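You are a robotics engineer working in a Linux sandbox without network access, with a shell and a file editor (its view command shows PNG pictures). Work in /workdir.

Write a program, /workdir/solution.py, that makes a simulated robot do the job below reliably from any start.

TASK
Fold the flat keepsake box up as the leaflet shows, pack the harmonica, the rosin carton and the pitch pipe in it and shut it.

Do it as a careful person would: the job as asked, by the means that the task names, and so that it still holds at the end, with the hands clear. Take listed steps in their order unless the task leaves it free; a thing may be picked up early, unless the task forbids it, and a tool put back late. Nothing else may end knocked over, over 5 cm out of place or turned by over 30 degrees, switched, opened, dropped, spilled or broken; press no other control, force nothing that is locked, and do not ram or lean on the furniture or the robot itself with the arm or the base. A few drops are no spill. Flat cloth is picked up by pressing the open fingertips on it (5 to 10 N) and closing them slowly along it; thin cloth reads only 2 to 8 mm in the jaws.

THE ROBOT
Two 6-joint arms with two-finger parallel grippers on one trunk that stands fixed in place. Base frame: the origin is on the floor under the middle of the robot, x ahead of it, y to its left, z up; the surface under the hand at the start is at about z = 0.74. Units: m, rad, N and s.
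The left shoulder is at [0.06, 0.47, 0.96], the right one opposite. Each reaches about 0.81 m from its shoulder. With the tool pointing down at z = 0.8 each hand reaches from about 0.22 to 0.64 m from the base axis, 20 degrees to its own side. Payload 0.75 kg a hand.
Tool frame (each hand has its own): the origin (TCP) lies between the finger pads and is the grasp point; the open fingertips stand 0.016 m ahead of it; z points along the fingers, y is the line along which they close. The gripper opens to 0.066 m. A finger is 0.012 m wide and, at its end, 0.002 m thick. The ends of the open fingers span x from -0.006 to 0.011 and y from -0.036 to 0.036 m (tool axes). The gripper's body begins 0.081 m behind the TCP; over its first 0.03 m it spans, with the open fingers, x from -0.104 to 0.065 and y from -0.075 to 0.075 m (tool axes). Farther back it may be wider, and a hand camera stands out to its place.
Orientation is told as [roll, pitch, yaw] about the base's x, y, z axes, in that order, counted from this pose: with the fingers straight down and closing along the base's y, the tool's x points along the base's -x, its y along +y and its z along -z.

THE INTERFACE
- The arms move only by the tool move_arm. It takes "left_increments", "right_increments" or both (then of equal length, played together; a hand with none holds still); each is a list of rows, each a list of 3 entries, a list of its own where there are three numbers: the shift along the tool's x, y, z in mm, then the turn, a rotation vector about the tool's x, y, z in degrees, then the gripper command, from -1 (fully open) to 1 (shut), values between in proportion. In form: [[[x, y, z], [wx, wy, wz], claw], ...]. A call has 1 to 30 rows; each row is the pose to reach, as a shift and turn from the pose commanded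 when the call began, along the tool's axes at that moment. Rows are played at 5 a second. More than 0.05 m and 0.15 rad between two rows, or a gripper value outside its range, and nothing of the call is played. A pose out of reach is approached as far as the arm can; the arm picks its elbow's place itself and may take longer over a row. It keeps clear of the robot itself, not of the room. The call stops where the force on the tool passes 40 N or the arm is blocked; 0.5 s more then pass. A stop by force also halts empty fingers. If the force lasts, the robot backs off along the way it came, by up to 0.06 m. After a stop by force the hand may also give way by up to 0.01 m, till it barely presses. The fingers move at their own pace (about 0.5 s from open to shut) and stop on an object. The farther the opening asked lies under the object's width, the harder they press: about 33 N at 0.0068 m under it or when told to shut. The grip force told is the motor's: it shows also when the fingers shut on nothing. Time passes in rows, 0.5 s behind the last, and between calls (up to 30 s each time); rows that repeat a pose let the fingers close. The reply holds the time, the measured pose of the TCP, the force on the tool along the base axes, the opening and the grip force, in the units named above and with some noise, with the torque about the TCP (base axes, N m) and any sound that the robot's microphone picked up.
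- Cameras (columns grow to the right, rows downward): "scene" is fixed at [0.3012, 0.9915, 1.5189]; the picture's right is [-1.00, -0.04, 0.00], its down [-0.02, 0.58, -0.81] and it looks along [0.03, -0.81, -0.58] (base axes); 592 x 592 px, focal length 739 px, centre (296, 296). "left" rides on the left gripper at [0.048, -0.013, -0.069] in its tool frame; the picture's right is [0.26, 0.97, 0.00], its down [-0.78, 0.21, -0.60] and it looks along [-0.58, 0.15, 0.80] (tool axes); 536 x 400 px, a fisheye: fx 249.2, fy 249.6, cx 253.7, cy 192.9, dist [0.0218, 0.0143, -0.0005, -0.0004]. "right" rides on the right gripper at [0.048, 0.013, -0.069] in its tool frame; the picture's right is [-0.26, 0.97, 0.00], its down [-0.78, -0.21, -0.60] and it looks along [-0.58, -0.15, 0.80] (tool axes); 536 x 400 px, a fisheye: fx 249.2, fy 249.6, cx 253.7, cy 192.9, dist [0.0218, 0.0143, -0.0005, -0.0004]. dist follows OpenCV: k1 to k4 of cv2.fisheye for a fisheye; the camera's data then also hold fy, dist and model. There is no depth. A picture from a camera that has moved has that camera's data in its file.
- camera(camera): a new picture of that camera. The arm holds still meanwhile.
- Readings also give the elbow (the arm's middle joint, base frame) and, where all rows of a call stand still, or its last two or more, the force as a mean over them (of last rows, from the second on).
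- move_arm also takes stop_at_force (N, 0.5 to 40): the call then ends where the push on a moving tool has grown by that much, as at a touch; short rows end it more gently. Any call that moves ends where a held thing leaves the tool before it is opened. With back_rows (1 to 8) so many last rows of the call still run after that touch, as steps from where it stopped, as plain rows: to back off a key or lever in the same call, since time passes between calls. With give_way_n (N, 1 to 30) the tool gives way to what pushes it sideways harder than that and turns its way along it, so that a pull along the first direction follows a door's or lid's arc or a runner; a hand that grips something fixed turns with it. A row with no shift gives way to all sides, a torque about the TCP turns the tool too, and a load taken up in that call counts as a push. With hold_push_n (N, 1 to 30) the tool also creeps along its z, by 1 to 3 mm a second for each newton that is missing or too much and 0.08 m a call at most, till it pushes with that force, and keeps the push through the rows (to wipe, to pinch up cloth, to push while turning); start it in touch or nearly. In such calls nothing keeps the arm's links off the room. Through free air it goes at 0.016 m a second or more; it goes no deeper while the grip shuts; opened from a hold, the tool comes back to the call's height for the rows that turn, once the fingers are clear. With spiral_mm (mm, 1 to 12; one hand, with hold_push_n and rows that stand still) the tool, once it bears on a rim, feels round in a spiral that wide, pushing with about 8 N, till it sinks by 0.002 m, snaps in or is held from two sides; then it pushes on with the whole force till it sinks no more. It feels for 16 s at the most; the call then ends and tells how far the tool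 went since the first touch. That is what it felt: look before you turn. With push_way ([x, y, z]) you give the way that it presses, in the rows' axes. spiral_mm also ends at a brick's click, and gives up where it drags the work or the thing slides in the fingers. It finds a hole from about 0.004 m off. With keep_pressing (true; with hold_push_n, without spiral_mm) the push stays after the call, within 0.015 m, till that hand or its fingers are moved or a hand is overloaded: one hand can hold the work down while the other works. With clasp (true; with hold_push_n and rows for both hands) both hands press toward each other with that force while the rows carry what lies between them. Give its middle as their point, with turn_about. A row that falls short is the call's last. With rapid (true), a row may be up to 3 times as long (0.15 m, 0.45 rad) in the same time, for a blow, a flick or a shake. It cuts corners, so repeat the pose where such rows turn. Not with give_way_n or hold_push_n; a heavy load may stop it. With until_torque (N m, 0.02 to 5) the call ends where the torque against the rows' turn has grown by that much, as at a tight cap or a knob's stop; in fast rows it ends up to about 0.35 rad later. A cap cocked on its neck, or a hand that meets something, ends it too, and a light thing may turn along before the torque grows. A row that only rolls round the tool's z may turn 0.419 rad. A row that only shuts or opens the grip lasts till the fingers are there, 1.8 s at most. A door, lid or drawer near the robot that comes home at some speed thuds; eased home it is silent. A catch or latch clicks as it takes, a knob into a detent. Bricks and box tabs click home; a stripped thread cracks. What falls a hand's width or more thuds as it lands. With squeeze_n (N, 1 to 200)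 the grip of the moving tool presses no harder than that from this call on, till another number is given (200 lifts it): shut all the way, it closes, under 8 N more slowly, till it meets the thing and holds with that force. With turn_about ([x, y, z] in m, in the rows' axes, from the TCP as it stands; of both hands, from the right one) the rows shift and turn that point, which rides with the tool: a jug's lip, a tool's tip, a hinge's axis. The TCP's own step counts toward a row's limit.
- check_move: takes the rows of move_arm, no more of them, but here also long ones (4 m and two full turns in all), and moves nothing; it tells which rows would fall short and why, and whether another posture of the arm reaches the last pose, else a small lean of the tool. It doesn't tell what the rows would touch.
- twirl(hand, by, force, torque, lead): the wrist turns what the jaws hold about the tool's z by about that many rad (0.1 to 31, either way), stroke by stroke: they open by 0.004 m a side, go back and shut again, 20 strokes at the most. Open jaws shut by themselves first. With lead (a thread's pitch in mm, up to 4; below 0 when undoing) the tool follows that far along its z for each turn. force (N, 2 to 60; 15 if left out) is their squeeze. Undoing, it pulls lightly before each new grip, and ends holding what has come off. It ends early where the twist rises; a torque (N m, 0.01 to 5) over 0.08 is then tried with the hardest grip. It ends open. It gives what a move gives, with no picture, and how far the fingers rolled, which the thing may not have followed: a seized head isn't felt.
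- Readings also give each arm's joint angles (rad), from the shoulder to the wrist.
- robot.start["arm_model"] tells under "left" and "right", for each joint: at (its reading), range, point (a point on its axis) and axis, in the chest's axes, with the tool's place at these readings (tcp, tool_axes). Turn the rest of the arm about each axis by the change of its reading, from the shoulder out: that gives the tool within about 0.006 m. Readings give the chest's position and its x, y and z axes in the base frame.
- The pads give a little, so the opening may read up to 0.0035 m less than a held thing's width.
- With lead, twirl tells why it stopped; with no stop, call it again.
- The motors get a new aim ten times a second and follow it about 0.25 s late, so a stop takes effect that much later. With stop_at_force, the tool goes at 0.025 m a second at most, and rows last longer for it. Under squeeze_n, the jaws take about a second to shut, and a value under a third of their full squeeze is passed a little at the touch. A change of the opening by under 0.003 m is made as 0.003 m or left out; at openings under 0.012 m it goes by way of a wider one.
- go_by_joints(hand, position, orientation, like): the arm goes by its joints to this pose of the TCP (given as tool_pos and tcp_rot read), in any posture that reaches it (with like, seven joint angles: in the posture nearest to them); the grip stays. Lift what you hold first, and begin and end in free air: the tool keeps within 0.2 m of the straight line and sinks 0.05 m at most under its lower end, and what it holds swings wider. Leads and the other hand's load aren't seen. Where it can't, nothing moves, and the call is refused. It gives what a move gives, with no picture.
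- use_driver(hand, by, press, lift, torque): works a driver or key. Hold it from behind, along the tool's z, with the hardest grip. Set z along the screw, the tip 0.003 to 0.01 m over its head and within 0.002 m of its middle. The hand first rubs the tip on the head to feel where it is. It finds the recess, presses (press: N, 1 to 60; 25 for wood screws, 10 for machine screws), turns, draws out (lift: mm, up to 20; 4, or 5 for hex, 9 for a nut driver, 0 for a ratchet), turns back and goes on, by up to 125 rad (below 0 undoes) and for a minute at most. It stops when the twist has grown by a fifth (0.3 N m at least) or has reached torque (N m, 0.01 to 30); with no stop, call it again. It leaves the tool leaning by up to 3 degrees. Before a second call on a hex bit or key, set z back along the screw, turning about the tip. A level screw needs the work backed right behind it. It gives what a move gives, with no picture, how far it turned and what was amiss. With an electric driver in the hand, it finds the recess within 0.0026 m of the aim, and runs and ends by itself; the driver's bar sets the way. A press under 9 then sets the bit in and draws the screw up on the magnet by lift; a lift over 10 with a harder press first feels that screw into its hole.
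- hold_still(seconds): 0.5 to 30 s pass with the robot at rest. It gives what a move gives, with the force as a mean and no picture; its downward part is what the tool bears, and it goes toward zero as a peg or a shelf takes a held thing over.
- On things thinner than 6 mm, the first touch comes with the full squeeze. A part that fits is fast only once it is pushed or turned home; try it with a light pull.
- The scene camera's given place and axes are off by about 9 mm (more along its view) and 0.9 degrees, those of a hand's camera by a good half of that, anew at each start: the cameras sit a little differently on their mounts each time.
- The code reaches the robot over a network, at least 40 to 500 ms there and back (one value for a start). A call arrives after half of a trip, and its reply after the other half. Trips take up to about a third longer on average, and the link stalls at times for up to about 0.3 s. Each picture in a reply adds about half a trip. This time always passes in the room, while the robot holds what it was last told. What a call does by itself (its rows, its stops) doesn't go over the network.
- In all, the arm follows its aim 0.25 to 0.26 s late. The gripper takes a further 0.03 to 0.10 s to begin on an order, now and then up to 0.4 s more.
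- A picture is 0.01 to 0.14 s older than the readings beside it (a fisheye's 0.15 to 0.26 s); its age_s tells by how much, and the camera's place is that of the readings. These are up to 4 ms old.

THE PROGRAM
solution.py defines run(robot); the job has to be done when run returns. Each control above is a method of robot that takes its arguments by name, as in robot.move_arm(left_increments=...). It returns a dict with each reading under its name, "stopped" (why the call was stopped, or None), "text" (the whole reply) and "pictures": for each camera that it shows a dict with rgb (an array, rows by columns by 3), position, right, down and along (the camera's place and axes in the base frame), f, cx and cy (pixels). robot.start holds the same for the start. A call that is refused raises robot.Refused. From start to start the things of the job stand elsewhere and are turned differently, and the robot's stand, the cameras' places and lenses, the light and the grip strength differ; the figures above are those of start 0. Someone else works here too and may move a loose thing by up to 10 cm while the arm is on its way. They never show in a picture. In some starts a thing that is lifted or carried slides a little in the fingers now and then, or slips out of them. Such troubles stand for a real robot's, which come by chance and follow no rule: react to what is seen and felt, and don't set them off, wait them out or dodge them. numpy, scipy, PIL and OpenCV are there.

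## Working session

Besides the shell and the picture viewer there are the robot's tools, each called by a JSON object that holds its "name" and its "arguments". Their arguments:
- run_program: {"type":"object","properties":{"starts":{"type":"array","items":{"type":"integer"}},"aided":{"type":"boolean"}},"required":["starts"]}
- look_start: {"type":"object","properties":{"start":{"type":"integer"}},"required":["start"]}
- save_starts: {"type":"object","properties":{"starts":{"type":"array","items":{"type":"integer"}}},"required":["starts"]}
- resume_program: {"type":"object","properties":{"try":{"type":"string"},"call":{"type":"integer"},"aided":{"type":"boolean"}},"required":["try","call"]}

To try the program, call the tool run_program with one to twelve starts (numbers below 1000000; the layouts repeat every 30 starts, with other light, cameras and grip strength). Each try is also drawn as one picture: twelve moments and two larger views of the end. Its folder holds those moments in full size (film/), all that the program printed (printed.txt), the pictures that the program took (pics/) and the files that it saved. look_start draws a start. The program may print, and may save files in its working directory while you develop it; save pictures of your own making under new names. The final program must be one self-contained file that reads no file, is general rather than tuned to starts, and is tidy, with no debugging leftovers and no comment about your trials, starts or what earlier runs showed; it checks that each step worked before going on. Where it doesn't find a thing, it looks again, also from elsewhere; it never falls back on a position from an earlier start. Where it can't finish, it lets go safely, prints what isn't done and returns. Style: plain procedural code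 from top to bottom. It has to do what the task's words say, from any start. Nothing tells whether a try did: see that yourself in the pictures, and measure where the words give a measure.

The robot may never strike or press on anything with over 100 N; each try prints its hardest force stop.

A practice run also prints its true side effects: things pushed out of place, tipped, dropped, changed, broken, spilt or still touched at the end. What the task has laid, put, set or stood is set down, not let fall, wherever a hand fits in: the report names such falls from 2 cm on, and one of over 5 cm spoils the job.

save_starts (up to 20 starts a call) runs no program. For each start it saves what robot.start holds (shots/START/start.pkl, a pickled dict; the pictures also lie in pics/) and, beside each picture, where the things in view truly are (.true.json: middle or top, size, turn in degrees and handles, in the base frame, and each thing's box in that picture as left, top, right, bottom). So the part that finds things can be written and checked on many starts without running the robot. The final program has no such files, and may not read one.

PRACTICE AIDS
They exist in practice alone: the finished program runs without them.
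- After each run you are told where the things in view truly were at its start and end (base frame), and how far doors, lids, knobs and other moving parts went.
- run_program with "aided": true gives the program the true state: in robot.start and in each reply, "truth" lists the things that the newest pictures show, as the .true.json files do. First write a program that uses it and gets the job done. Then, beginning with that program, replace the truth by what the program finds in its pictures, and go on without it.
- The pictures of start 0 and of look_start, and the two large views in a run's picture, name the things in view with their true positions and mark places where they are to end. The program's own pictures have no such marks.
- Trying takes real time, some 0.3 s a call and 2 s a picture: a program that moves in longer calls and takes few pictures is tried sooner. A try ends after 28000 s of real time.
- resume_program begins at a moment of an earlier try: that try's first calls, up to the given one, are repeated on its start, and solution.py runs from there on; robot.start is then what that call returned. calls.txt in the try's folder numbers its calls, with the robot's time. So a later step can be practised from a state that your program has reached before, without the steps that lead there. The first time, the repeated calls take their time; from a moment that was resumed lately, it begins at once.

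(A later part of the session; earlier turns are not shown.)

View /workdir/v/a.png

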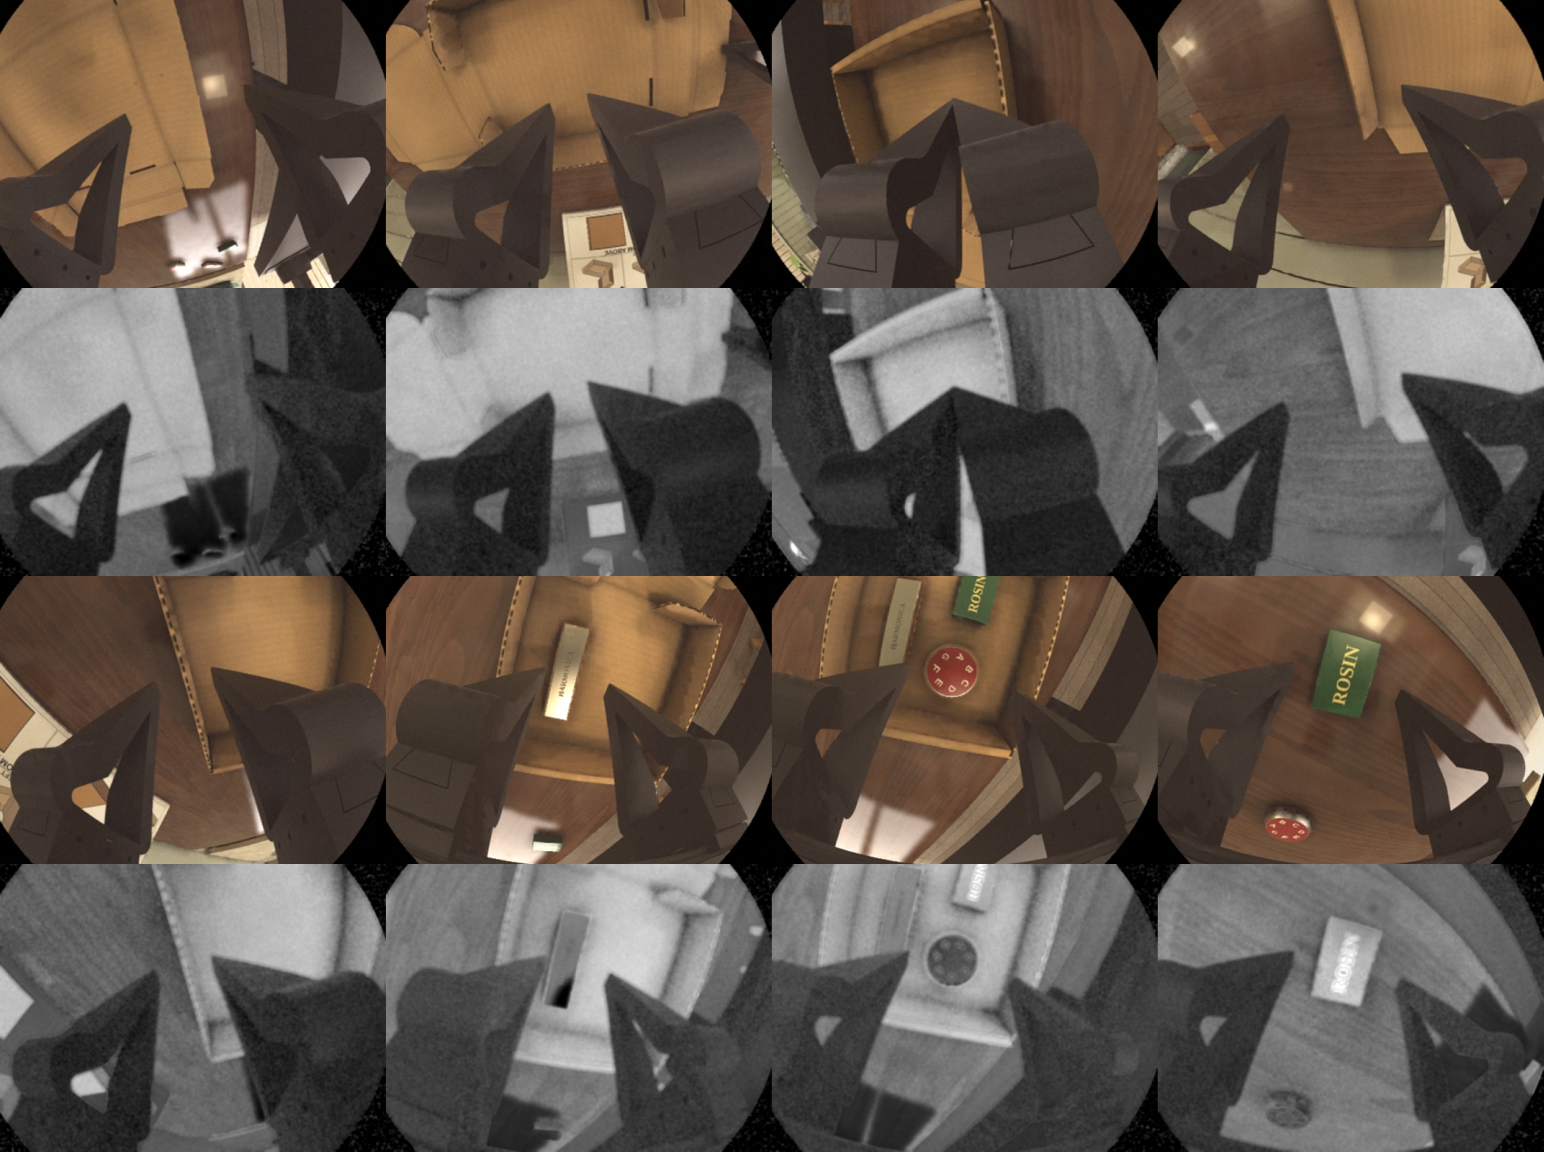

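```bash
cd /workdir; wc -l dev/*.py; cat dev/lib2.py
```

```text
   95 dev/calib.py
   15 dev/chain.py
   37 dev/dry.py
   11 dev/e1.py
   18 dev/e10.py
   33 dev/e11.py
    6 dev/e12.py
    9 dev/e13.py
    5 dev/e14.py
   14 dev/e15.py
   19 dev/e16.py
   33 dev/e17.py
   32 dev/e18.py
   34 dev/e19.py
   21 dev/e2.py
   37 dev/e20.py
   32 dev/e21.py
   21 dev/e3.py
   20 dev/e4.py
   14 dev/e5.py
   30 dev/e6.py
   24 dev/e7.py
   37 dev/e8.py
   18 dev/e9.py
   66 dev/finger.py
   25 dev/kin.py
   21 dev/layouts.py
   55 dev/lib0.py
   49 dev/lib1.py
  132 dev/lib2.py
   16 dev/mont.py
   51 dev/outline.py
   14 dev/plot.py
  269 dev/prim.py
   14 dev/rect.py
 1327 total
import re, numpy as np, cv2, pickle, json, os, time
from scipy.spatial.transform import Rotation as Rot
np.set_printoptions(suppress=True, precision=1, linewidth=200)
R0 = np.diag([-1.0, 1.0, -1.0]); J=[0,1,3,4,5,6]; HANDS=('left','right')
DEAD=np.array([2.0,12.6,7.0,3.0,3.5,3.5])/1000; SAG=np.array([0,35,18,40,10,0])/1000
S = {}
KP=np.array([86,340,290,22,75,20.])
def rv(w):
    t=np.linalg.norm(w)
    if t<1e-12: return np.eye(3)
    k=w/t; K=np.array([[0,-k[2],k[1]],[k[2],0,-k[0]],[-k[1],k[0],0]]); return np.eye(3)+np.sin(t)*K+(1-np.cos(t))*K@K
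def rot(axis, deg):
    a = {'x':[1,0,0],'y':[0,1,0],'z':[0,0,1]}[axis] if isinstance(axis,str) else np.array(axis)/np.linalg.norm(axis)
    return rv(np.array(a,float)*np.radians(deg))
def logr(R): return Rot.from_matrix(R).as_rotvec()
def lean(az,tilt,yaw): return rot([-np.sin(np.radians(az)),np.cos(np.radians(az)),0],tilt)@rot('z',yaw)@R0
def model(m):
    o=np.array([0,0,0.96]); ax=np.array(m['axis'])[J]; ax/=np.linalg.norm(ax,axis=1)[:,None]
    return dict(at=np.array(m['at'])[J],pt=np.array(m['point'])[J]+o,ax=ax,tcp=np.array(m['tcp'])+o,R=Rot.from_matrix(np.array(m['tool_axes']).T).as_matrix(),rng=np.array(m['range'])[J])
def fk(m,q):
    R=np.eye(3); t=np.zeros(3); A=[];P=[]
    for i in range(6):
        A.append(R@m['ax'][i]); P.append(R@m['pt'][i]+t)
        Ri=rv(m['ax'][i]*(q[i]-m['at'][i])); t=t+R@(m['pt'][i]-Ri@m['pt'][i]); R=R@Ri
    p=R@m['tcp']+t; A=np.array(A);P=np.array(P)
    return p,R@m['R'],np.vstack([np.cross(A,p-P).T,A.T])
def ik(m,p,R,q):
    q=np.array(q,float)
    for i in range(40):
        pp,RR,Jc=fk(m,q); e=np.r_[p-pp,logr(R@RR.T)]
        if np.abs(e).max()<1e-5: break
        d=np.linalg.solve(Jc.T@Jc+1e-6*np.eye(6),Jc.T@e); q+=d*min(1,0.3/np.abs(d).max())
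    return q,np.abs(e).max()<1e-4 and (q>m['rng'][:,0]+0.03).all() and (q<m['rng'][:,1]-0.03).all() and q[2]>0.4
def read_pose(r, h): return np.array(r[h+'_tool_pos'],float), Rot.from_euler('xyz', r[h+'_tcp_rot']).as_matrix() @ R0
CAL={(0.386,"right"):([-0.7,-0.3,0.2,3.8,-1.3,-2.2],[-2.3,-5.9,-1.9],-0.7),(0.386,'left'):([-2.3,-0.3,-0.1,5.7,0.3,0.8],[-5,0,0.1],-0.8),
     (0.344,'right'):([0.5,-0.4,0.4,-0.3,-1.4,-0.6],[-0.3,-2.7,-3.1],-0.6),(0.344,'left'):([-0.3,0.3,-0.1,0.7,0.1,0.2],[-1.3,0.3,2.2],-0.2)}
def init(robot,start):
    S['robot']=robot; S['log']=[]; S['last']=robot.start
    st=pickle.load(open('/workdir/shots/%d/start.pkl'%start,'rb')); key={19:0.386,16:0.344}[start]
    for h in HANDS:
        m=model(st['arm_model'][h]); c=CAL[key,h]
        a=S[h]=dict(m=m,dq=np.radians(c[0]),base=np.array(c[1])/1000,side=np.zeros(6),bias=np.zeros(6),g=-1.0)
        a['q']=ik(m,*read_pose(robot.start,h),m['at'])[0]; a['qd']=a['q'].copy()
        p=np.array(robot.start[h+'_tool_pos']); a['cmd']=(p+[0,0,0.007],R0.copy()); a['aim']=true_pose(h)
def true_pose(h):
    a=S[h]; p,R,_=fk(a['m'],a['q']+a['dq']); return p+a['base'],R
def interp(a,b,t): return a[0]+(b[0]-a[0])*t, rv(logr(b[1]@a[1].T)*t)@a[1]
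def play(paths, free=False, **kw):
    n=max(len(v) for v in paths.values()); plan={}
    for h,v in paths.items():
        a=S[h]; out=[]; q=a['qd']; side=a['side'].copy(); last=a['cmd']
        for row in list(v)+[v[-1]]*(n-len(v)):
            p,R,g=row[:3]; F=np.array(row[3] if len(row)>3 else [0,0,0.]); at=row[4] if len(row)>4 else TIP
            qn,ok=ik(a['m'],p-a['base'],R,q+a['dq']); qn=qn-a['dq']
            if not ok: raise Exception('unreachable %s %s %s'%(h,p*1000,qn))
            side=np.clip(side+(qn-q)/0.0007,-1,1); q=qn
            Jc=fk(a['m'],q)[2]; e=(Jc[:3].T@F+Jc[3:].T@np.cross(R@at,F))/KP
            side=np.clip(side+(e-a.get('e',0*e))/0.002,-1,1); a['e']=e
            if F[2]<0:
                Jt=Jc[2]+np.cross(R@at,EZ)@Jc[3:]; fz=np.linalg.solve(Jc.T,KP*side*DEAD)[2]; e=e-Jt*fz*min(1,-F[2]/10)/KP
            pc,Rc,_=fk(a['m'],q+e+side*DEAD+SAG*Jc[2]+a['bias']); out.append((pc,Rc,g,q,side,(p,R)))
        plan[h]=out
    fine={h:[] for h in plan}
    for i in range(n):
        prev={h:(plan[h][i-1][:2] if i else S[h]['cmd']) for h in plan}
        k=int(max(max(np.linalg.norm(plan[h][i][0]-prev[h][0])/0.045,np.linalg.norm(logr(plan[h][i][1]@prev[h][1].T))/0.14) for h in plan))+1
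        for h in plan: fine[h]+=[interp(prev[h],plan[h][i],(j+1)/k)+plan[h][i][2:] for j in range(k)]
    plan=fine; n=len(fine[h])
    i=0
    while i<n:
        args={}
        for h,v in plan.items():
            p0,Rr=S[h]['cmd']; x=v[i]; k=int(max(np.linalg.norm(x[0]-p0)/0.047,np.linalg.norm(logr(x[1]@Rr.T))/0.145))
            assert k==0 or len(plan)==1
            if k: v[i:i]=[interp((p0,Rr),x,(j+1)/(k+1))+x[2:] for j in range(k)]; n+=k
            args[h+'_increments']=[[(Rr.T@(x[0]-p0)*1000).tolist(), np.degrees(logr(Rr.T@x[1])).tolist(), float(x[2])] for x in v[i:i+30]]
        r=S['robot'].move_arm(**args,**kw); S['last']=r
        for h in HANDS: S[h]['q']=ik(S[h]['m'],*read_pose(r,h),np.array(r[h+'_joint angles'])[J])[0]
        for h,v in plan.items():
            x=v[i:i+30][-1]; S[h].update(cmd=x[:2],g=x[2],qd=x[3],side=x[4],aim=x[5])
        odd=[l for l in r['text'].split('\n') if l and not re.match('clock|left|right|chest|stops so|stopped',l)]
        if odd: print('ODD',[l[:150] for l in odd])
        if 'out of reach' in r['text']: raise Exception([l for l in r['text'].split('\n') if 'out of reach' in l])
        if r['stopped']:
            print('STOPPED',r['stopped'][:90],r[h+'_ft_force'])
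            for h in plan: S[h].update(cmd=read_pose(r,h),qd=S[h]['q'].copy(),aim=true_pose(h))
            if 'held thing' in r['stopped'] and not S.get('carry'):
                i=min(n-1,i+int(re.search(r'row (\d+)',r['stopped']).group(1))-1); continue
            break
        i+=30
    if free:
        for h in plan:
            a=S[h]; a['bias']+=np.where(abs(a['side'])>0.99,a['qd']-a['q'],0)*0.8; a['qd']=a['q'].copy()
    return r
def line(a,b,g,step=0.025,turn=0.1):
    n=int(np.ceil(max(np.linalg.norm(b[0]-a[0])/step, np.linalg.norm(logr(b[1]@a[1].T))/turn,1)))
    return [interp(a,b,(i+1)/n)+(g,) for i in range(n)]
TIP=np.array([0.0037,0,0.016])
def path(h,ways,g=None,tip=TIP,step=0.025):
    a=S[h]; cur=(a['aim'][0]+a['aim'][1]@tip,a['aim'][1]); out=[]; g=a['g'] if g is None else g
    for w in ways:
        nxt=(np.array(w[0],float),cur[1] if w[1] is None else w[1]); g=w[2] if len(w)>2 else g
        out+=line(cur,nxt,g,step); cur=nxt
    return [(p-R@tip,R,g) for p,R,g in out]
def go(h,p,R=None,g=None,tip=TIP,step=0.025,hold=0,free=False,**kw):
    pa=path(h,[(p,R)],g,tip,step); return play({h:pa+[pa[-1]]*hold},free,**kw)
def settle(h,n=2):
    for i in range(n): play({h:[S[h]['aim']+(S[h]['g'],)]*2},True)
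def show(h,tag=''):
    p,R=true_pose(h); a=S[h]; r=S['last']
    print(tag,h[0],'err',(p-a['aim'][0])*1000,np.degrees(logr(R@a['aim'][1].T)),'F',r[h+'_ft_force'],'w',r[h+'_grip_width'])
def truth(r=None):
    S.setdefault('tr',{}).update({x['name'].replace('flat keepsake box ',''):x for x in (r or S['last']).get('truth',[])}); return S['tr']
def snap(c):
    r=S['robot'].camera(camera=c); r['reading']=S['last']; r['true']={h:true_pose(h) for h in HANDS}; S['log'].append(r); truth(r); S['last']=dict(S['last'],truth=r.get('truth',[])); return r
def angles(r=None):
    t=truth(r); b=t.get('flat keepsake box',{})
    return ' '.join('%s=%.0f'%(''.join(w[0] for w in k.split()) if ' ' in k else k,v['now']) for k,v in sorted(t.items()) if abs(v.get('now',0))>0.5)+' | %s %s %s'%(b.get('centre'),b.get('yaw'),b.get('tilt'))
def dump(): pickle.dump(S['log'],open('log.pkl','wb'))

def press(h,N,n=4,d=(0,0,-1)):
    a=S[h]; return play({h:[a['aim']+(a['g'],np.array(d)*N*(i+1)/n) for i in range(n)]})
def say(*a):
    with open('notes.txt','a') as f: print(*a,file=f)
def tippos(h,tip=TIP): p,R=true_pose(h); return p+R@tip
EZ=np.array([0,0,1.])
def frame():
    b=truth()['flat keepsake box']; c=np.array(b['centre']); th=b['yaw']-180; c[2]=0.74
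    return (lambda u,v,z: c+rot('z',th)@[u,v,z]),th
def down(y): return np.array([np.cross(y,-EZ),y,-EZ]).T
def width(h): return S['last'][h+'_grip_width']
def stay(h,g,n=3,F=(0,0,0),**kw): return play({h:[S[h]['aim']+(g,np.array(F,float))]*n},**kw)
```

```bash
cd /workdir; cat dev/prim.py
```

```text
def claw(w): return float(np.clip(1-w/0.033,-1,1))
def tipat(s,w): return np.array([0.0037,s*w/2,0.016])
def ang(name): return ang('inner wall')+ang('wall top') if name=='inner' else truth().get(name,{}).get('now',89 if 'side' in name else 0)
def ff(h): return S['last'][h+'_finger_force']
def liftoff(h,dz=0.08):
    go(h,tippos(h)+[0,0,0.008],step=0.003); go(h,tippos(h)+[0,0,dz])
def drag(h,c1,th1,at=(0,-0.04),N=16):
    B,th=frame(); R=lambda t: down(rot('z',t)@[0,1,0]); P=B(*at,0.003)
    travel(h,P+[0,0,0.06],R(th),-1); go(h,P+[0,0,0.012],free=True); settle(h,1); go(h,P,step=0.004); press(h,N)
    P0=tippos(h); P1=np.r_[c1,0.743]+rot('z',th1)@[*at,0]+(P0-P)*[1,1,0]; d=P1-P; L=np.linalg.norm(d); n=int(max(L/0.012,abs(th1-th)/3,2))+1
    F=-EZ*N+d/L*0.35*N
    play({h:[(P+d*k-R(th+(th1-th)*k)@TIP,R(th+(th1-th)*k),-1,F) for k in np.linspace(0,1,n+1)]}); show(h,'drag'); print(angles())
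    liftoff(h); print(angles(snap(h)))
sn=lambda a: np.sin(np.radians(a)); cs=lambda a: np.cos(np.radians(a))
def solve(h,p,R):
    a=S[h]; m=a['m']; d=p-R[:,2]*0.2-m['pt'][0]
    for q6 in (0,2,-2):
        q,ok=ik(m,p-a['base'],R,[np.arctan2(d[1],d[0])*m['ax'][0][2]+m['at'][0]-np.arctan2(*(m['tcp']-m['pt'][0])[1::-1])*m['ax'][0][2],0.5,1.3,0,1.3,q6])
        q[5]=(q[5]+np.pi)%(2*np.pi)-np.pi; q,ok=ik(m,p-a['base'],R,q)
        if ok and q[4]>0.1 and abs(q[3])<2: return q
    raise Exception('no solution %s %s %s'%(h,p*1000,q))
def travel(h,p,R,g=None,tip=TIP,clear=0.83):
    a=S[h]; g=a['g'] if g is None else g; p=np.array(p,float); here=tippos(h,tip); z=max(clear,here[2],p[2])
    rows=path(h,[(np.r_[here[:2],z],None)],a['g'],tip); q0=ik(a['m'],rows[-1][0]-a['base'],rows[-1][1],a['qd']+a['dq'])[0]; top=np.r_[p[:2],z]; q1=solve(h,top-R@tip,R)
    n=int(np.abs((q1-q0)*[1.5,1.5,1.5,1,1,1]).max()/0.12)+1
    for k in np.arange(1,n+1)/n:
        pp,RR,_=fk(a['m'],q0+(q1-q0)*k); pp=pp+a['base']; pp[2]=max(pp[2],z-(RR@tip)[2]); rows.append((pp,RR,g))
    rows+=[(x-R@tip,RR,g) for x,RR,g in line((top,R),(p,R),g)]
    return play({h:rows},True)
def bear(h,rows,T=27,**kw):
    a=S[h]; r=play({h:[(p,R,g,F-EZ*a['N'],at) for p,R,g,F,at in rows]},**kw)
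    if r['stopped'] and 'force' in r['stopped']: a['hit']=True
    a['N']=np.clip(a['N']+(-5 if r['stopped'] and 'force' in r['stopped'] else np.clip(0.7*min(T-r[h+'_ft_force'][2],34-np.linalg.norm(r[h+'_ft_force'])),-7,7)),5,50)
    return abs(T-r[h+'_ft_force'][2])<4
def stroke(h,hinge,nrm,s,W,rest,amax,name,tmax=50,first=False,dmax=0.046):
    B,th=frame(); P=B(*hinge,0.003); n=rot('z',th)@[*nrm,0]
    RR=lambda t: rot(np.cross(n,EZ),t)@down(s*n)
    row=lambda t,w,g=None,A=0,D=0: (Q-n*D+EZ*0.002*sn(max(t,0))-RR(t)@tipat(-s,w),RR(t),claw(w if g is None else g),-n*A,tipat(-s,w))
    st=lambda: ' [a%.0f in%.0f c%.0f w%.0f f%.0f z%.0f]'%(ang(name),(tippos(h,tipat(-s,width(h)))-frame()[0](*hinge,0.003))@n*1000,(frame()[0](*hinge,0.003)-P)@n*1000,width(h)*1000,ff(h),S['last'][h+'_ft_force'][2])
    d=min(dmax,W-0.003,0.066-W*cs(rest)-0.003*sn(rest)-0.006); Q=P-n*d; w=0.066; out=tipat(s,w); inn=tipat(-s,w); t=0; msg='%s rest %.0f d %.0f'%(name,rest,d*1000); S[h]['N']=22; S[h]['hit']=False
    travel(h,Q+[0,0,0.06],RR(0),-1,inn,0.80)
    if rest<8:
        E=Q+n*w; E[2]=0.74; t=-6
        go(h,E+[0,0,0.012],RR(t),g=-1,tip=out,free=True); settle(h,1)
        go(h,E,tip=out,step=0.004); play({h:[(E-RR(t)@out,RR(t),-1,-EZ*x,out) for x in (6,12,18,24)]}); z0=tippos(h,out)[2]; Q[2]=z0+0.003; t=-2.2
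        for i in range(12):
            firm=bear(h,[row(t,w)]*2); e=(tippos(h,out)[2]-z0)*1000
            if 0.25<e<0.9 and firm: break
            t+=0.4 if e<=0.25 else (0.55-e)/1.15
    else:
        go(h,Q+[0,0,0.008],RR(0),g=-1,tip=inn,step=0.008,free=True); go(h,Q,tip=inn,step=0.004); press(h,16)
        for i in range(5):
            if bear(h,[row(t,w)]*2): break
    Q[2]=tippos(h,inn)[2]; msg+=st(); t0=t; moved=0.006
    low=lambda t: d*cs(t)+0.003+W*cs(min(86+6*(t>=tmax),amax-t))
    for i in range(40):
        w=width(h); done=w<low(t)+0.002 or (moved<0.0007 and w<0.0655)
        if done and t>=tmax or S[h]['hit']: break
        if rest<20 and t>t0 and moved>0.005: msg+=' LOST'; break
        ts=[t]*2
        if done or t>t0: ts=np.linspace(t,min(tmax,t+6),4)[1:]; t=ts[-1]
        aim=max(w-0.008,low(t)); bear(h,[row(x,max(aim,w-moved),aim) for x in ts],squeeze_n=11 if rest<25 else 15); moved=max(w-width(h),0)
        if t==tmax or 23<t<29: msg+=' t%d'%t+st()
    w=width(h); D=0
    if d>0.03 and not S[h]['hit']:
        end=(d*sn(180-amax)+0.003)/sn(180-amax+t)
        for i in range(8):
            x=max(end,w-0.005); bear(h,[row(t,y,A=5,D=D) for y in np.linspace(w,x,3)],squeeze_n=30); w=x
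            o=tippos(h,tipat(s,width(h)))-P; o=np.array([o@n,o[2]-(Q[2]-P[2])]); a=np.degrees(np.arctan2(o[1],o[0])+np.arcsin(0.003/np.hypot(*o))); msg+=' a~%.0f r%.0f'%(a,np.hypot(*o)*1000)+st()
            if a>amax-1 or S[h]['hit']: break
            if x==end: D+=0.001; end-=0.003
    Q=tippos(h,tipat(-s,width(h)))-EZ*0.002*sn(t); w=width(h); t1=min(t,12); S[h]['N']=20
    bear(h,[row(t+(t1-t)*x,min(0.066,w+0.004+(0.066-w)*x)) for x in np.linspace(0,1,12)[1:]])
    go(h,tippos(h,inn)+[0,0,0.008],tip=inn,step=0.003); go(h,tippos(h,inn)+[0,0,0.07],tip=inn); print(msg,angles())
def pump(h,hinge,nrm,s,W,goal,name,amax=None,**kw):
    amax=amax or goal/0.66+20
    for k in range(9):
        rest=ang(name)
        if rest>goal-4: break
        stroke(h,hinge,nrm,s,W,rest,amax,name,first=k==0,**kw); snap(h)
    print('end',angles())

def shift(h,c1,th1,su=1,v=0.0):
    B,th=frame(); a=ang('left side' if su>0 else 'right side'); u=su*(0.093+0.03*cs(a)); z=0.032
    R=lambda t: down(rot('z',t)@[-1,0,0]); P=B(u,v,z)
    travel(h,P+[0,0,0.05],R(th),claw(0.045)); go(h,P,step=0.012,free=True); settle(h,1); stay(h,1,5,squeeze_n=12)
    P1=np.r_[c1,0.74]+rot('z',th1)@[u,v,z]; go(h,P1,R(th1),step=0.012,free=True); settle(h,1); stay(h,claw(0.03),3); go(h,P1+[0,0,0.05]); print('shifted',angles(snap(h)))
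def pin(h,u,v,R,T=16,z=0.003):
    B,th=frame(); P=B(u,v,z)
    travel(h,P+[0,0,0.04],R,1); go(h,P+[0,0,0.012],free=True); settle(h,1); go(h,P+[0,0,0.001],step=0.004); press(h,12); S[h]['N']=16; a=S[h]['aim']
    for i in range(5):
        if bear(h,[a+(1,0*EZ,TIP)]*2,T): break
def reachable(h,poses):
    try: q=solve(h,poses[0][0]-poses[0][1]@TIP,poses[0][1])
    except Exception: return False
    for p,R in poses:
        q,ok=ik(S[h]['m'],p-R@TIP,R,q)
        if not ok or abs(q[5])>2.95: return False
    return True
def ear(h,su,sv,bmax=152):
    B,th=frame(); side='left' if su>0 else 'right'; name=side+(' front' if sv>0 else ' back')+' ear'; b0=ang(name); sa=ang(side+' side')
    U=rot('z',th)@[su,0,0]; V=rot('z',th)@[0,sv,0]; H=B(su*(0.0915+0.04*cs(sa)),sv*0.0932,0.031)
    def pose(b,s):
        d=V*cs(b)-U*sn(b); return H+d*0.038-U*0.04*cs(sa)*min(1,b/60),down(s*np.cross(EZ,d))
    bs=np.linspace(b0,bmax,int((bmax-b0)/7)+2)
    s=[s for s in (1,-1) if reachable(h,[pose(b,s) for b in bs])][0]; p,R=pose(b0,s)
    travel(h,p+EZ*0.04,R,claw(0.04),clear=0.815); go(h,p,step=0.012,free=True); settle(h,1); stay(h,1,4,squeeze_n=30); msg='%s %.0f s%d w%.1f'%(name,b0,s,width(h)*1000)
    def st():
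        p,R=true_pose(h); y=s*R[:,1]; d=np.cross(y,EZ); return ' [%.0f/%.0f side%.0f w%.1f e%s]'%(ang(name),np.degrees(np.arctan2(-d@U,d@V)),ang(side+' side'),width(h)*1000,(p-S[h]['aim'][0])*1000)
    for part in np.array_split(bs,3):
        play({h:path(h,[pose(b,s) for b in part])}); msg+=st()
    play({h:path(h,[pose(b,s) for b in np.linspace(bmax,88,9)])}); stay(h,claw(0.02),2); go(h,pose(88,s)[0]+EZ*0.04); print(msg,angles())
e2=lambda a: np.array([cs(a),sn(a)])
def roll(h,s=1,u0=-0.01):
    B,th=frame(); V=rot('z',th)@[0,1,0]; O=B(u0,0.0967,0.0015); X=lambda p: O+V*p[0]+EZ*p[1]; f0=ang('inner'); g0=ang('front wall')
    RR=lambda lam: rot(np.cross(EZ,V),lam)@rot(V,-min(22,(40-lam)*0.7))@down(s*V)
    def row(h1,f,dv=0):
        psi=h1+f; E=0.051*e2(h1)+0.0067*e2(h1+f*0.3)+0.0492*e2(psi); T=E-0.012*e2(max(psi,75))+0.003*e2(max(psi,75)-90)+[dv,0]
        lam=np.clip((262-psi)*0.55,-3,40); w=np.clip((0.003-T[0])/cs(lam),0.008,0.066) if h1>=88 else np.clip((psi-70)*0.0007,0,0.05)
        return X(T)-RR(lam)@tipat(-s,w),RR(lam),claw(w),(V*cs(psi+90)+EZ*sn(psi+90))*3*(dv==0)-EZ*np.clip((f-110)*0.4,0,9),tipat(-s,w)
    p,R,g,F,at=row(g0,f0,0.015); travel(h,p+R@TIP+EZ*0.04+V*0.01,R,1); go(h,p+R@TIP,step=0.01,free=True); settle(h,1); bias=S[h]['bias'].copy()
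    way=[(g0+14*k,f0+27*k) for k in (0,0.25,0.5,0.75,1)]+[(x,f0+27) for x in np.linspace(g0+20,90,14)]+[(90,x) for x in np.arange(f0+33,180,6)]+[(90,180)]
    for i in range(0,len(way),3):
        rows=[row(*x) for x in way[i:i+3]]; r=play({h:rows},way[i][1]<100,squeeze_n=200); p,R=true_pose(h)
        if way[i][1]>90: print('%.0f %.0f:'%way[i:i+3][-1],'%.0f %.0f %.0f'%(ang('front wall'),ang('wall top'),ang('inner wall')),'ears %.0f %.0f sides %.0f'%(ang('left front ear'),ang('right front ear'),ang('left side')),'err',(p-S[h]['aim'][0])*1000,'w%.0f f%.0f'%(width(h)*1000,ff(h)),r[h+'_ft_force'],truth()['flat keepsake box']['centre'])
        if i%9==0: snap(h)
    play({h:[rows[-1][:2]+(1,)+rows[-1][3:]]*4}); print(angles(),width(h)); snap(h); S[h]['bias']=bias
def clamp(h,side=0):
    B,th=frame(); V=rot('z',th)@[0,1,0]; R=rot(V,-side)@down(V); P=B(0,0.0935,0.028)
    travel(h,P+[0,0,0.05],R,claw(0.04)); go(h,P,step=0.012,free=True); settle(h,1); stay(h,1,5,(0,0,-4),squeeze_n=25)
def unclamp(h):
    stay(h,claw(0.04),3); go(h,tippos(h)+[0,0,0.06])
def crimp(h,su):
    B,th=frame(); side='left' if su>0 else 'right'; name=side+' back ear'; b0=ang(name); sa=ang(side+' side')
    U=rot('z',th)@[su,0,0]; V=rot('z',th)@[0,-1,0]; H=B(su*(0.0915+0.04*cs(sa)),-0.0932,0.028)
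    def pose(b,s):
        d=V*cs(b)-U*sn(b); g=min(42,(180-b)*0.5); y=U*cs(g)-V*sn(g); T=H+d*0.036+(-V*sn(b)-U*cs(b))*-0.002
        w=np.clip(((H-T)@U+0.002+0.016*sn(g))/cs(g),0.003,0.066); return T+y*w/2,down(s*y),claw(w)
    bs=np.linspace(b0-18,180,18)
    s=[s for s in (1,-1) if reachable(h,[pose(b,s)[:2] for b in bs])][0]; p,R,g=pose(bs[0],s)
    travel(h,p+EZ*0.04,R,g,clear=0.815); go(h,p,step=0.012,free=True); settle(h,1); msg='%s %.0f s%d'%(name,b0,s)
    for part in np.array_split(bs,3):
        play({h:path(h,[pose(b,s) for b in part])},squeeze_n=30); msg+=' [%.0f/%.0f w%.0f f%.0f]'%(ang(name),part[-1],width(h)*1000,ff(h))
    stay(h,1,3); msg+=' [%.0f w%.0f f%.0f]'%(ang(name),width(h)*1000,ff(h))
    play({h:path(h,[pose(b,s) for b in bs[::-2]])}); go(h,pose(bs[1],s)[0]+EZ*0.04); print(msg,angles())
def lidpt(b,T,r,off=0): return np.array([-0.0965,0.0015])+0.051*e2(180-b)+r*e2(180-T)+off*e2(270-T)
def lidst(): return ' '.join('%s=%.0f'%(k,ang(n)) for k,n in (('bw','back wall'),('lid','lid'),('flap','lid flap'),('lw','left lid wing'),('rw','right lid wing'),('be','left back ear'),('ls','left side'),('wt','wall top')))+' %s %s %s'%tuple(truth()['flat keepsake box'][k] for k in ('centre','yaw','tilt'))
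def lidlift(h):
    B,th=frame(); U=rot('z',th)@[1,0,0]; wa=ang('left lid wing')
    pose=lambda T: (B(0.087+0.028*cs(wa),*lidpt(T,T,0.065,-0.02)),rot(U,-T*0.4)@down(-U))
    p,R=pose(0); travel(h,p+EZ*0.05,R,claw(0.035)); go(h,p,step=0.012,free=True); settle(h,1); stay(h,1,4,squeeze_n=20); snap('scene')
    for Ts in np.array_split(np.linspace(0,94,19),4): play({h:path(h,[pose(T) for T in Ts])}); print('lift',Ts[-1],lidst(),(true_pose(h)[0]-S[h]['aim'][0])*1000,width(h))
    snap('scene')
    play({h:path(h,[pose(T) for T in np.linspace(94,55,7)])}); stay(h,claw(0.03),3); p,R=pose(55); go(h,p+rot(U,-45)@EZ*0.05); print('lifted',lidst())
def stop(h):
    B,th=frame(); U=rot('z',th)@[1,0,0]; V=rot('z',th)@[0,1,0]; R=rot(U,-50)@down(U); P=B(0,0.1025,0.038)
    travel(h,P+V*0.02+EZ*0.02,R,1); go(h,P,step=0.008,free=True); settle(h,1)
def shut(h,upto=180):
    B,th=frame(); U=rot('z',th)@[1,0,0]; T0=ang('back wall')+ang('lid')
    def pose(T,r=None,off=0.005):
        r=r or np.interp(T,[55,88],[0.15,0.06]); return B(0,*lidpt(min(T,90),T,r,off)),rot(U,np.clip(155-T,10,min(80,36+T)))@down(U)
    p,R=pose(T0,0.22,0.04); travel(h,p,R,1,clear=0.74+lidpt(T0,T0,0.183,-0.042)[1]+0.06); go(h,*pose(T0,off=0.03),free=True); settle(h,1)
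    for Ts in np.array_split(np.arange(T0,upto+0.1,3),13):
        r=play({h:path(h,[pose(T) for T in Ts])},True); print('push %.0f'%Ts[-1],lidst(),(true_pose(h)[0]-S[h]['aim'][0])*1000)
        if Ts[0]<=140<=Ts[-1]+3: snap('scene'); ck('half')
class Count:
    def __init__(s,robot,n=0): s.r=robot; s.n=n; s.start=robot.start
    def __getattr__(s,k):
        f=getattr(s.r,k)
        def g(**kw): s.n+=1; return f(**kw)
        return g
def ck(name):
    pickle.dump(({k:v for k,v in S.items() if k not in('robot','log','lidframe')},S['robot'].n),open('ck_%s.pkl'%name,'wb')); print('CHECKPOINT',name,S['robot'].n)
def resume(robot,run,name):
    st,n=pickle.load(open('/workdir/runs/%s/ck_%s.pkl'%(run,name),'rb')); S.update(st); S['robot']=Count(robot,n); S['log']=[]
def shut2(h):
    B,th=frame(); U=rot('z',th)@[1,0,0]; V=rot('z',th)@[0,1,0]; T0=ang('back wall')+ang('lid'); bw=lambda T: np.interp(T,[0,90],[0,90])
    def pose(T,r=0.145,off=0.004,u=0.0,gam=0,w=0):
        e=V*cs(180-T)+EZ*sn(180-T); R=rot(e,gam)@rot(U,np.clip(160-T,15,min(70,36+T)))@down(U)
        return B(u,*lidpt(bw(T),T,r,off))+R[:,1]*w/2,R,claw(w)
    p,R,g=pose(T0,0.22,0.04); travel(h,p,R,1,clear=0.74+lidpt(T0,T0,0.183,-0.042)[1]+0.06); go(h,*pose(T0,off=0.03),free=True); settle(h,1)
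    def run(tag,poses):
        play({h:path(h,poses)},True); print(tag,lidst(),(true_pose(h)[0]-S[h]['aim'][0])*1000)
    for Ts in np.array_split(np.arange(T0,120.1,3),3): run('push %.0f'%Ts[-1],[pose(T) for T in Ts])
    ck('up')
    run('open',[pose(120,u=0.056,w=0.066)]); run('tilt',[pose(120,u=0.056,w=0.066,gam=22)]); snap('scene')
    run('126',[pose(126,u=0.056,w=0.066,gam=22)])
    for u in (0.04,0.03,0.022): run('in',[pose(126,u=u,w=0.066,gam=22)])
    snap('scene'); snap('left')
    for T in range(132,153,5): run('T%d'%T,[pose(T-2.5,u=0.022,w=0.066,gam=22),pose(T,u=0.022,w=0.066,gam=22)])
    snap('scene'); run('out',[pose(152,u=0.04,w=0.066,gam=22)]); run('off',[pose(152,u=0.04,w=0.066,gam=22,off=0.04)]); ck('entered'); snap('scene')
    liftoff('left',0.02); go('left',tippos('left')+V*0.06+EZ*0.03)
    run('closed',[pose(152,off=0.04)])
    for T in (155,160,165,170): run('T%d'%T,[pose(T-2.5),pose(T)])
    ck('down'); snap('left')
    for N in (3,6,10,15): press(h,N,2); print(N,lidst())
    run('home',[pose(180,off=0.002)]); press(h,10,2); print(lidst())
def both(ways,F=None,free=True):
    ps={h:path(h,w) for h,w in ways.items()}; n=max(len(p) for p in ps.values())
    return play({h:[p[min(len(p)-1,int((i+1)*len(p)/n-1e-9))]+((F[h],) if F else ()) for i in range(n)] for h,p in ps.items()},free)
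def shutposes():
    B,th=frame(); U=rot('z',th)@[1,0,0]; V=rot('z',th)@[0,1,0]
    def pose(T,r=0.14,off=0.004,u=0.0,gam=0,w=0):
        e=V*cs(180-T)+EZ*sn(180-T); R=rot(e,-gam)@rot(U,np.clip(160-T,15,min(70,36+T)))@down(U)
        return B(u,*lidpt(min(T,90),T,r,off))-R[:,1]*w/2,R,claw(w)
    def wing(T,u): return B(u,*lidpt(90,T,0.135,-0.024)),rot(np.cross(EZ,U*cs(54)+V*sn(54)),54)@down(U*sn(54)-V*cs(54)),1
    return pose,wing,U,V
def shut3():
    h='right'; pose,wing,U,V=shutposes(); T0=ang('back wall')+ang('lid')
    p,R,g=pose(T0,0.22,0.04); travel(h,p,R,1,clear=0.74+lidpt(T0,T0,0.183,-0.042)[1]+0.06); go(h,*pose(T0,off=0.03),free=True); settle(h,1)
    def run(tag,poses,lp=None,F=None):
        both(dict(right=poses,left=lp) if lp else dict(right=poses),F); print(tag,lidst(),*[(true_pose(k)[0]-S[k]['aim'][0])*1000 for k in HANDS])
    for Ts in np.array_split(np.arange(T0,118.1,3),3): run('push %.0f'%Ts[-1],[pose(T) for T in Ts])
    ck('up'); go('left',tippos('left')+V*0.03+EZ*0.02); p,R,g=wing(120,0.12); go('left',p+V*0.07+U*0.005,R); go('left',p,free=True)
    st=lambda T,u,off=0.004: pose(T,u=0.061-u,w=0.066,gam=22,off=off)
    run('open',[pose(120,u=-0.056,w=0.066),st(120,0.117)]); snap('scene')
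    run('near',[st(120,0.105)],[wing(120,0.105)]); F={'right':U*5,'left':-U*5}
    for u in (0.09,0.08): run('in',[st(120,u)],[wing(120,u)],F)
    snap('scene'); snap('left'); snap('right')
    for T in range(128,153,8): run('T%d'%T,[st(T-4,0.08),st(T,0.08)],[wing(T-4,0.08),wing(T,0.08)],F)
    snap('scene'); run('out',[st(152,0.105)],[wing(152,0.105)]); run('off',[st(152,0.105,0.04)],[wing(152,0.125)]); snap('scene'); ck('entered')
    go('left',tippos('left')+V*0.08+EZ*0.03); snap('left'); pose,wing,U,V=shutposes()
    run('closed',[pose(152,off=0.04)])
    for T in (155,160,165,170): run('T%d'%T,[pose(T-2.5),pose(T)])
    ck('down'); snap('left')
    for N in (3,6,10,15): press(h,N,2); print(N,lidst())
    run('home',[pose(180,off=0.002)]); press(h,10,2); print(lidst())
def rimpin():
    B,th=frame(); U=rot('z',th)@[1,0,0]; pin('left',0,0.093,rot(U,-45)@down(U),14,0.056)
def pushup(T0):
    h='right'; pose,wing,U,V=shutposes()
    p,R,g=pose(T0,0.22,0.04); travel(h,p,R,1,clear=0.74+lidpt(T0,T0,0.183,-0.042)[1]+0.06); go(h,*pose(T0,off=0.03),free=True); settle(h,1)
    for Ts in np.array_split(np.arange(T0,121.1,3),3): play({h:path(h,[pose(T) for T in Ts])},True); print('push %.0f'%Ts[-1],lidst())
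def pack(name,u,v,w,N):
    h='left'; it=truth()[name]; B,th=frame(); c=np.array(it['centre']); U=rot('z',th)@[1,0,0]; dst=B(u,v,0.0085)
    d=rot('z',it['yaw'])@[0,1,0] if name!='pitch pipe' else U; c[2]=0.745; tilt=16
    opts=[(s,k) for s in (1,-1) for k in (1,-1) if reachable(h,[(c,rot(s*k*d,-tilt*s)@down(s*k*d))]) and reachable(h,[(dst,rot(s*U,-tilt*s)@down(s*U))])]
    s,k=min(opts,key=lambda o: np.cross(o[1]*d,EZ)@[0,-1,0]*-1+0.1*o[0]); R=rot(k*d,-tilt)@down(s*k*d); R1=rot(U,-tilt)@down(s*U); print(name,opts,s,k)
    travel(h,c+EZ*0.06,R,claw(min(w+0.03,0.066)),clear=0.86); go(h,c+EZ*0.025,free=True); settle(h,1); snap(h); go(h,c,step=0.008); stay(h,1,6,squeeze_n=N); print('held',width(h),ff(h))
    travel(h,dst+EZ*0.075,R1,clear=0.85); settle(h,1); print('carried',width(h),truth()[name]['centre']); go(h,dst+EZ*0.012,step=0.012,free=True); go(h,dst,step=0.004); stay(h,claw(min(w+0.01,0.066)),3); go(h,dst+EZ*0.08); snap(h)
    x=truth()[name]; print('put',rot('z',-th)@(x['centre']-B(0,0,0))*1000,x['yaw'],x['tilt'])
def shut4():
    h='right'; pose,wing,U,V=shutposes()
    def run(tag,poses,lp=None,F=None):
        both(dict(right=poses,left=lp) if lp else dict(right=poses),F); print(tag,lidst(),*[(true_pose(k)[0]-S[k]['aim'][0])*1000 for k in HANDS])
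    st=lambda T,u,off=0.004: pose(T,u=0.061-u,w=0.066,gam=22,off=off)
    run('open',[pose(121,u=-0.056,w=0.066),st(121,0.117)]); ck('up')
    liftoff('left',0.02); p,R,g=wing(121,0.12); go('left',p+V*0.07+U*0.005,R); go('left',p,free=True); snap('scene')
    run('near',[st(121,0.105)],[wing(121,0.105)]); F={'right':U*5,'left':-U*5}
    for u in (0.09,0.08): run('in',[st(121,u)],[wing(121,u)],F)
    snap('scene'); snap('left'); snap('right')
    for T in range(128,153,8): run('T%d'%T,[st(T-4,0.08),st(T,0.08)],[wing(T-4,0.08),wing(T,0.08)],F)
    snap('scene'); run('out',[st(152,0.105)],[wing(152,0.105)]); run('off',[st(152,0.105,0.04)],[wing(152,0.125)]); snap('scene'); ck('entered')
    go('left',tippos('left')+V*0.08+EZ*0.03); snap('left')
    if ang('lid')<45: return
    pose,wing,U,V=shutposes(); run('closed',[pose(152,off=0.04)])
    for T in (155,160,165,170): run('T%d'%T,[pose(T-2.5),pose(T)])
    ck('down'); snap('left')
    for N in (3,6,10,15): press(h,N,2); print(N,lidst())
    run('home',[pose(180,off=0.002)]); press(h,10,2); print(lidst())
def tuck():
    h='right'; pose,wing,U,V=shutposes(); B,th=frame(); R=rot(U,-56)@down(U)
    def run(tag,ways,free=False): both(ways,None,free); print(tag,lidst(),*[(true_pose(k)[0]-S[k]['aim'][0])*1000 for k in HANDS])
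    run('ready',dict(right=[pose(152,off=0.03)],left=[(B(0,0.135,0.08),R,1)]),True); settle(h,1); settle('left',1)
    run('163',dict(right=[pose(T) for T in (154,158,161,163.5)],left=[(B(0,0.118,0.073),R,1)]),True); snap('left')
    go('left',B(0,0.079,0.073),step=0.008); print('tucked',lidst()); snap('scene')
    run('170',dict(right=[pose(T) for T in (165,167,169,171)])); go('left',B(0,0.13,0.08)); print('away',lidst())
    run('179',dict(right=[pose(T) for T in (173,175,177,179,180)]))
    for N in (5,10): press(h,N,2); print(N,lidst(),tippos(h))
```

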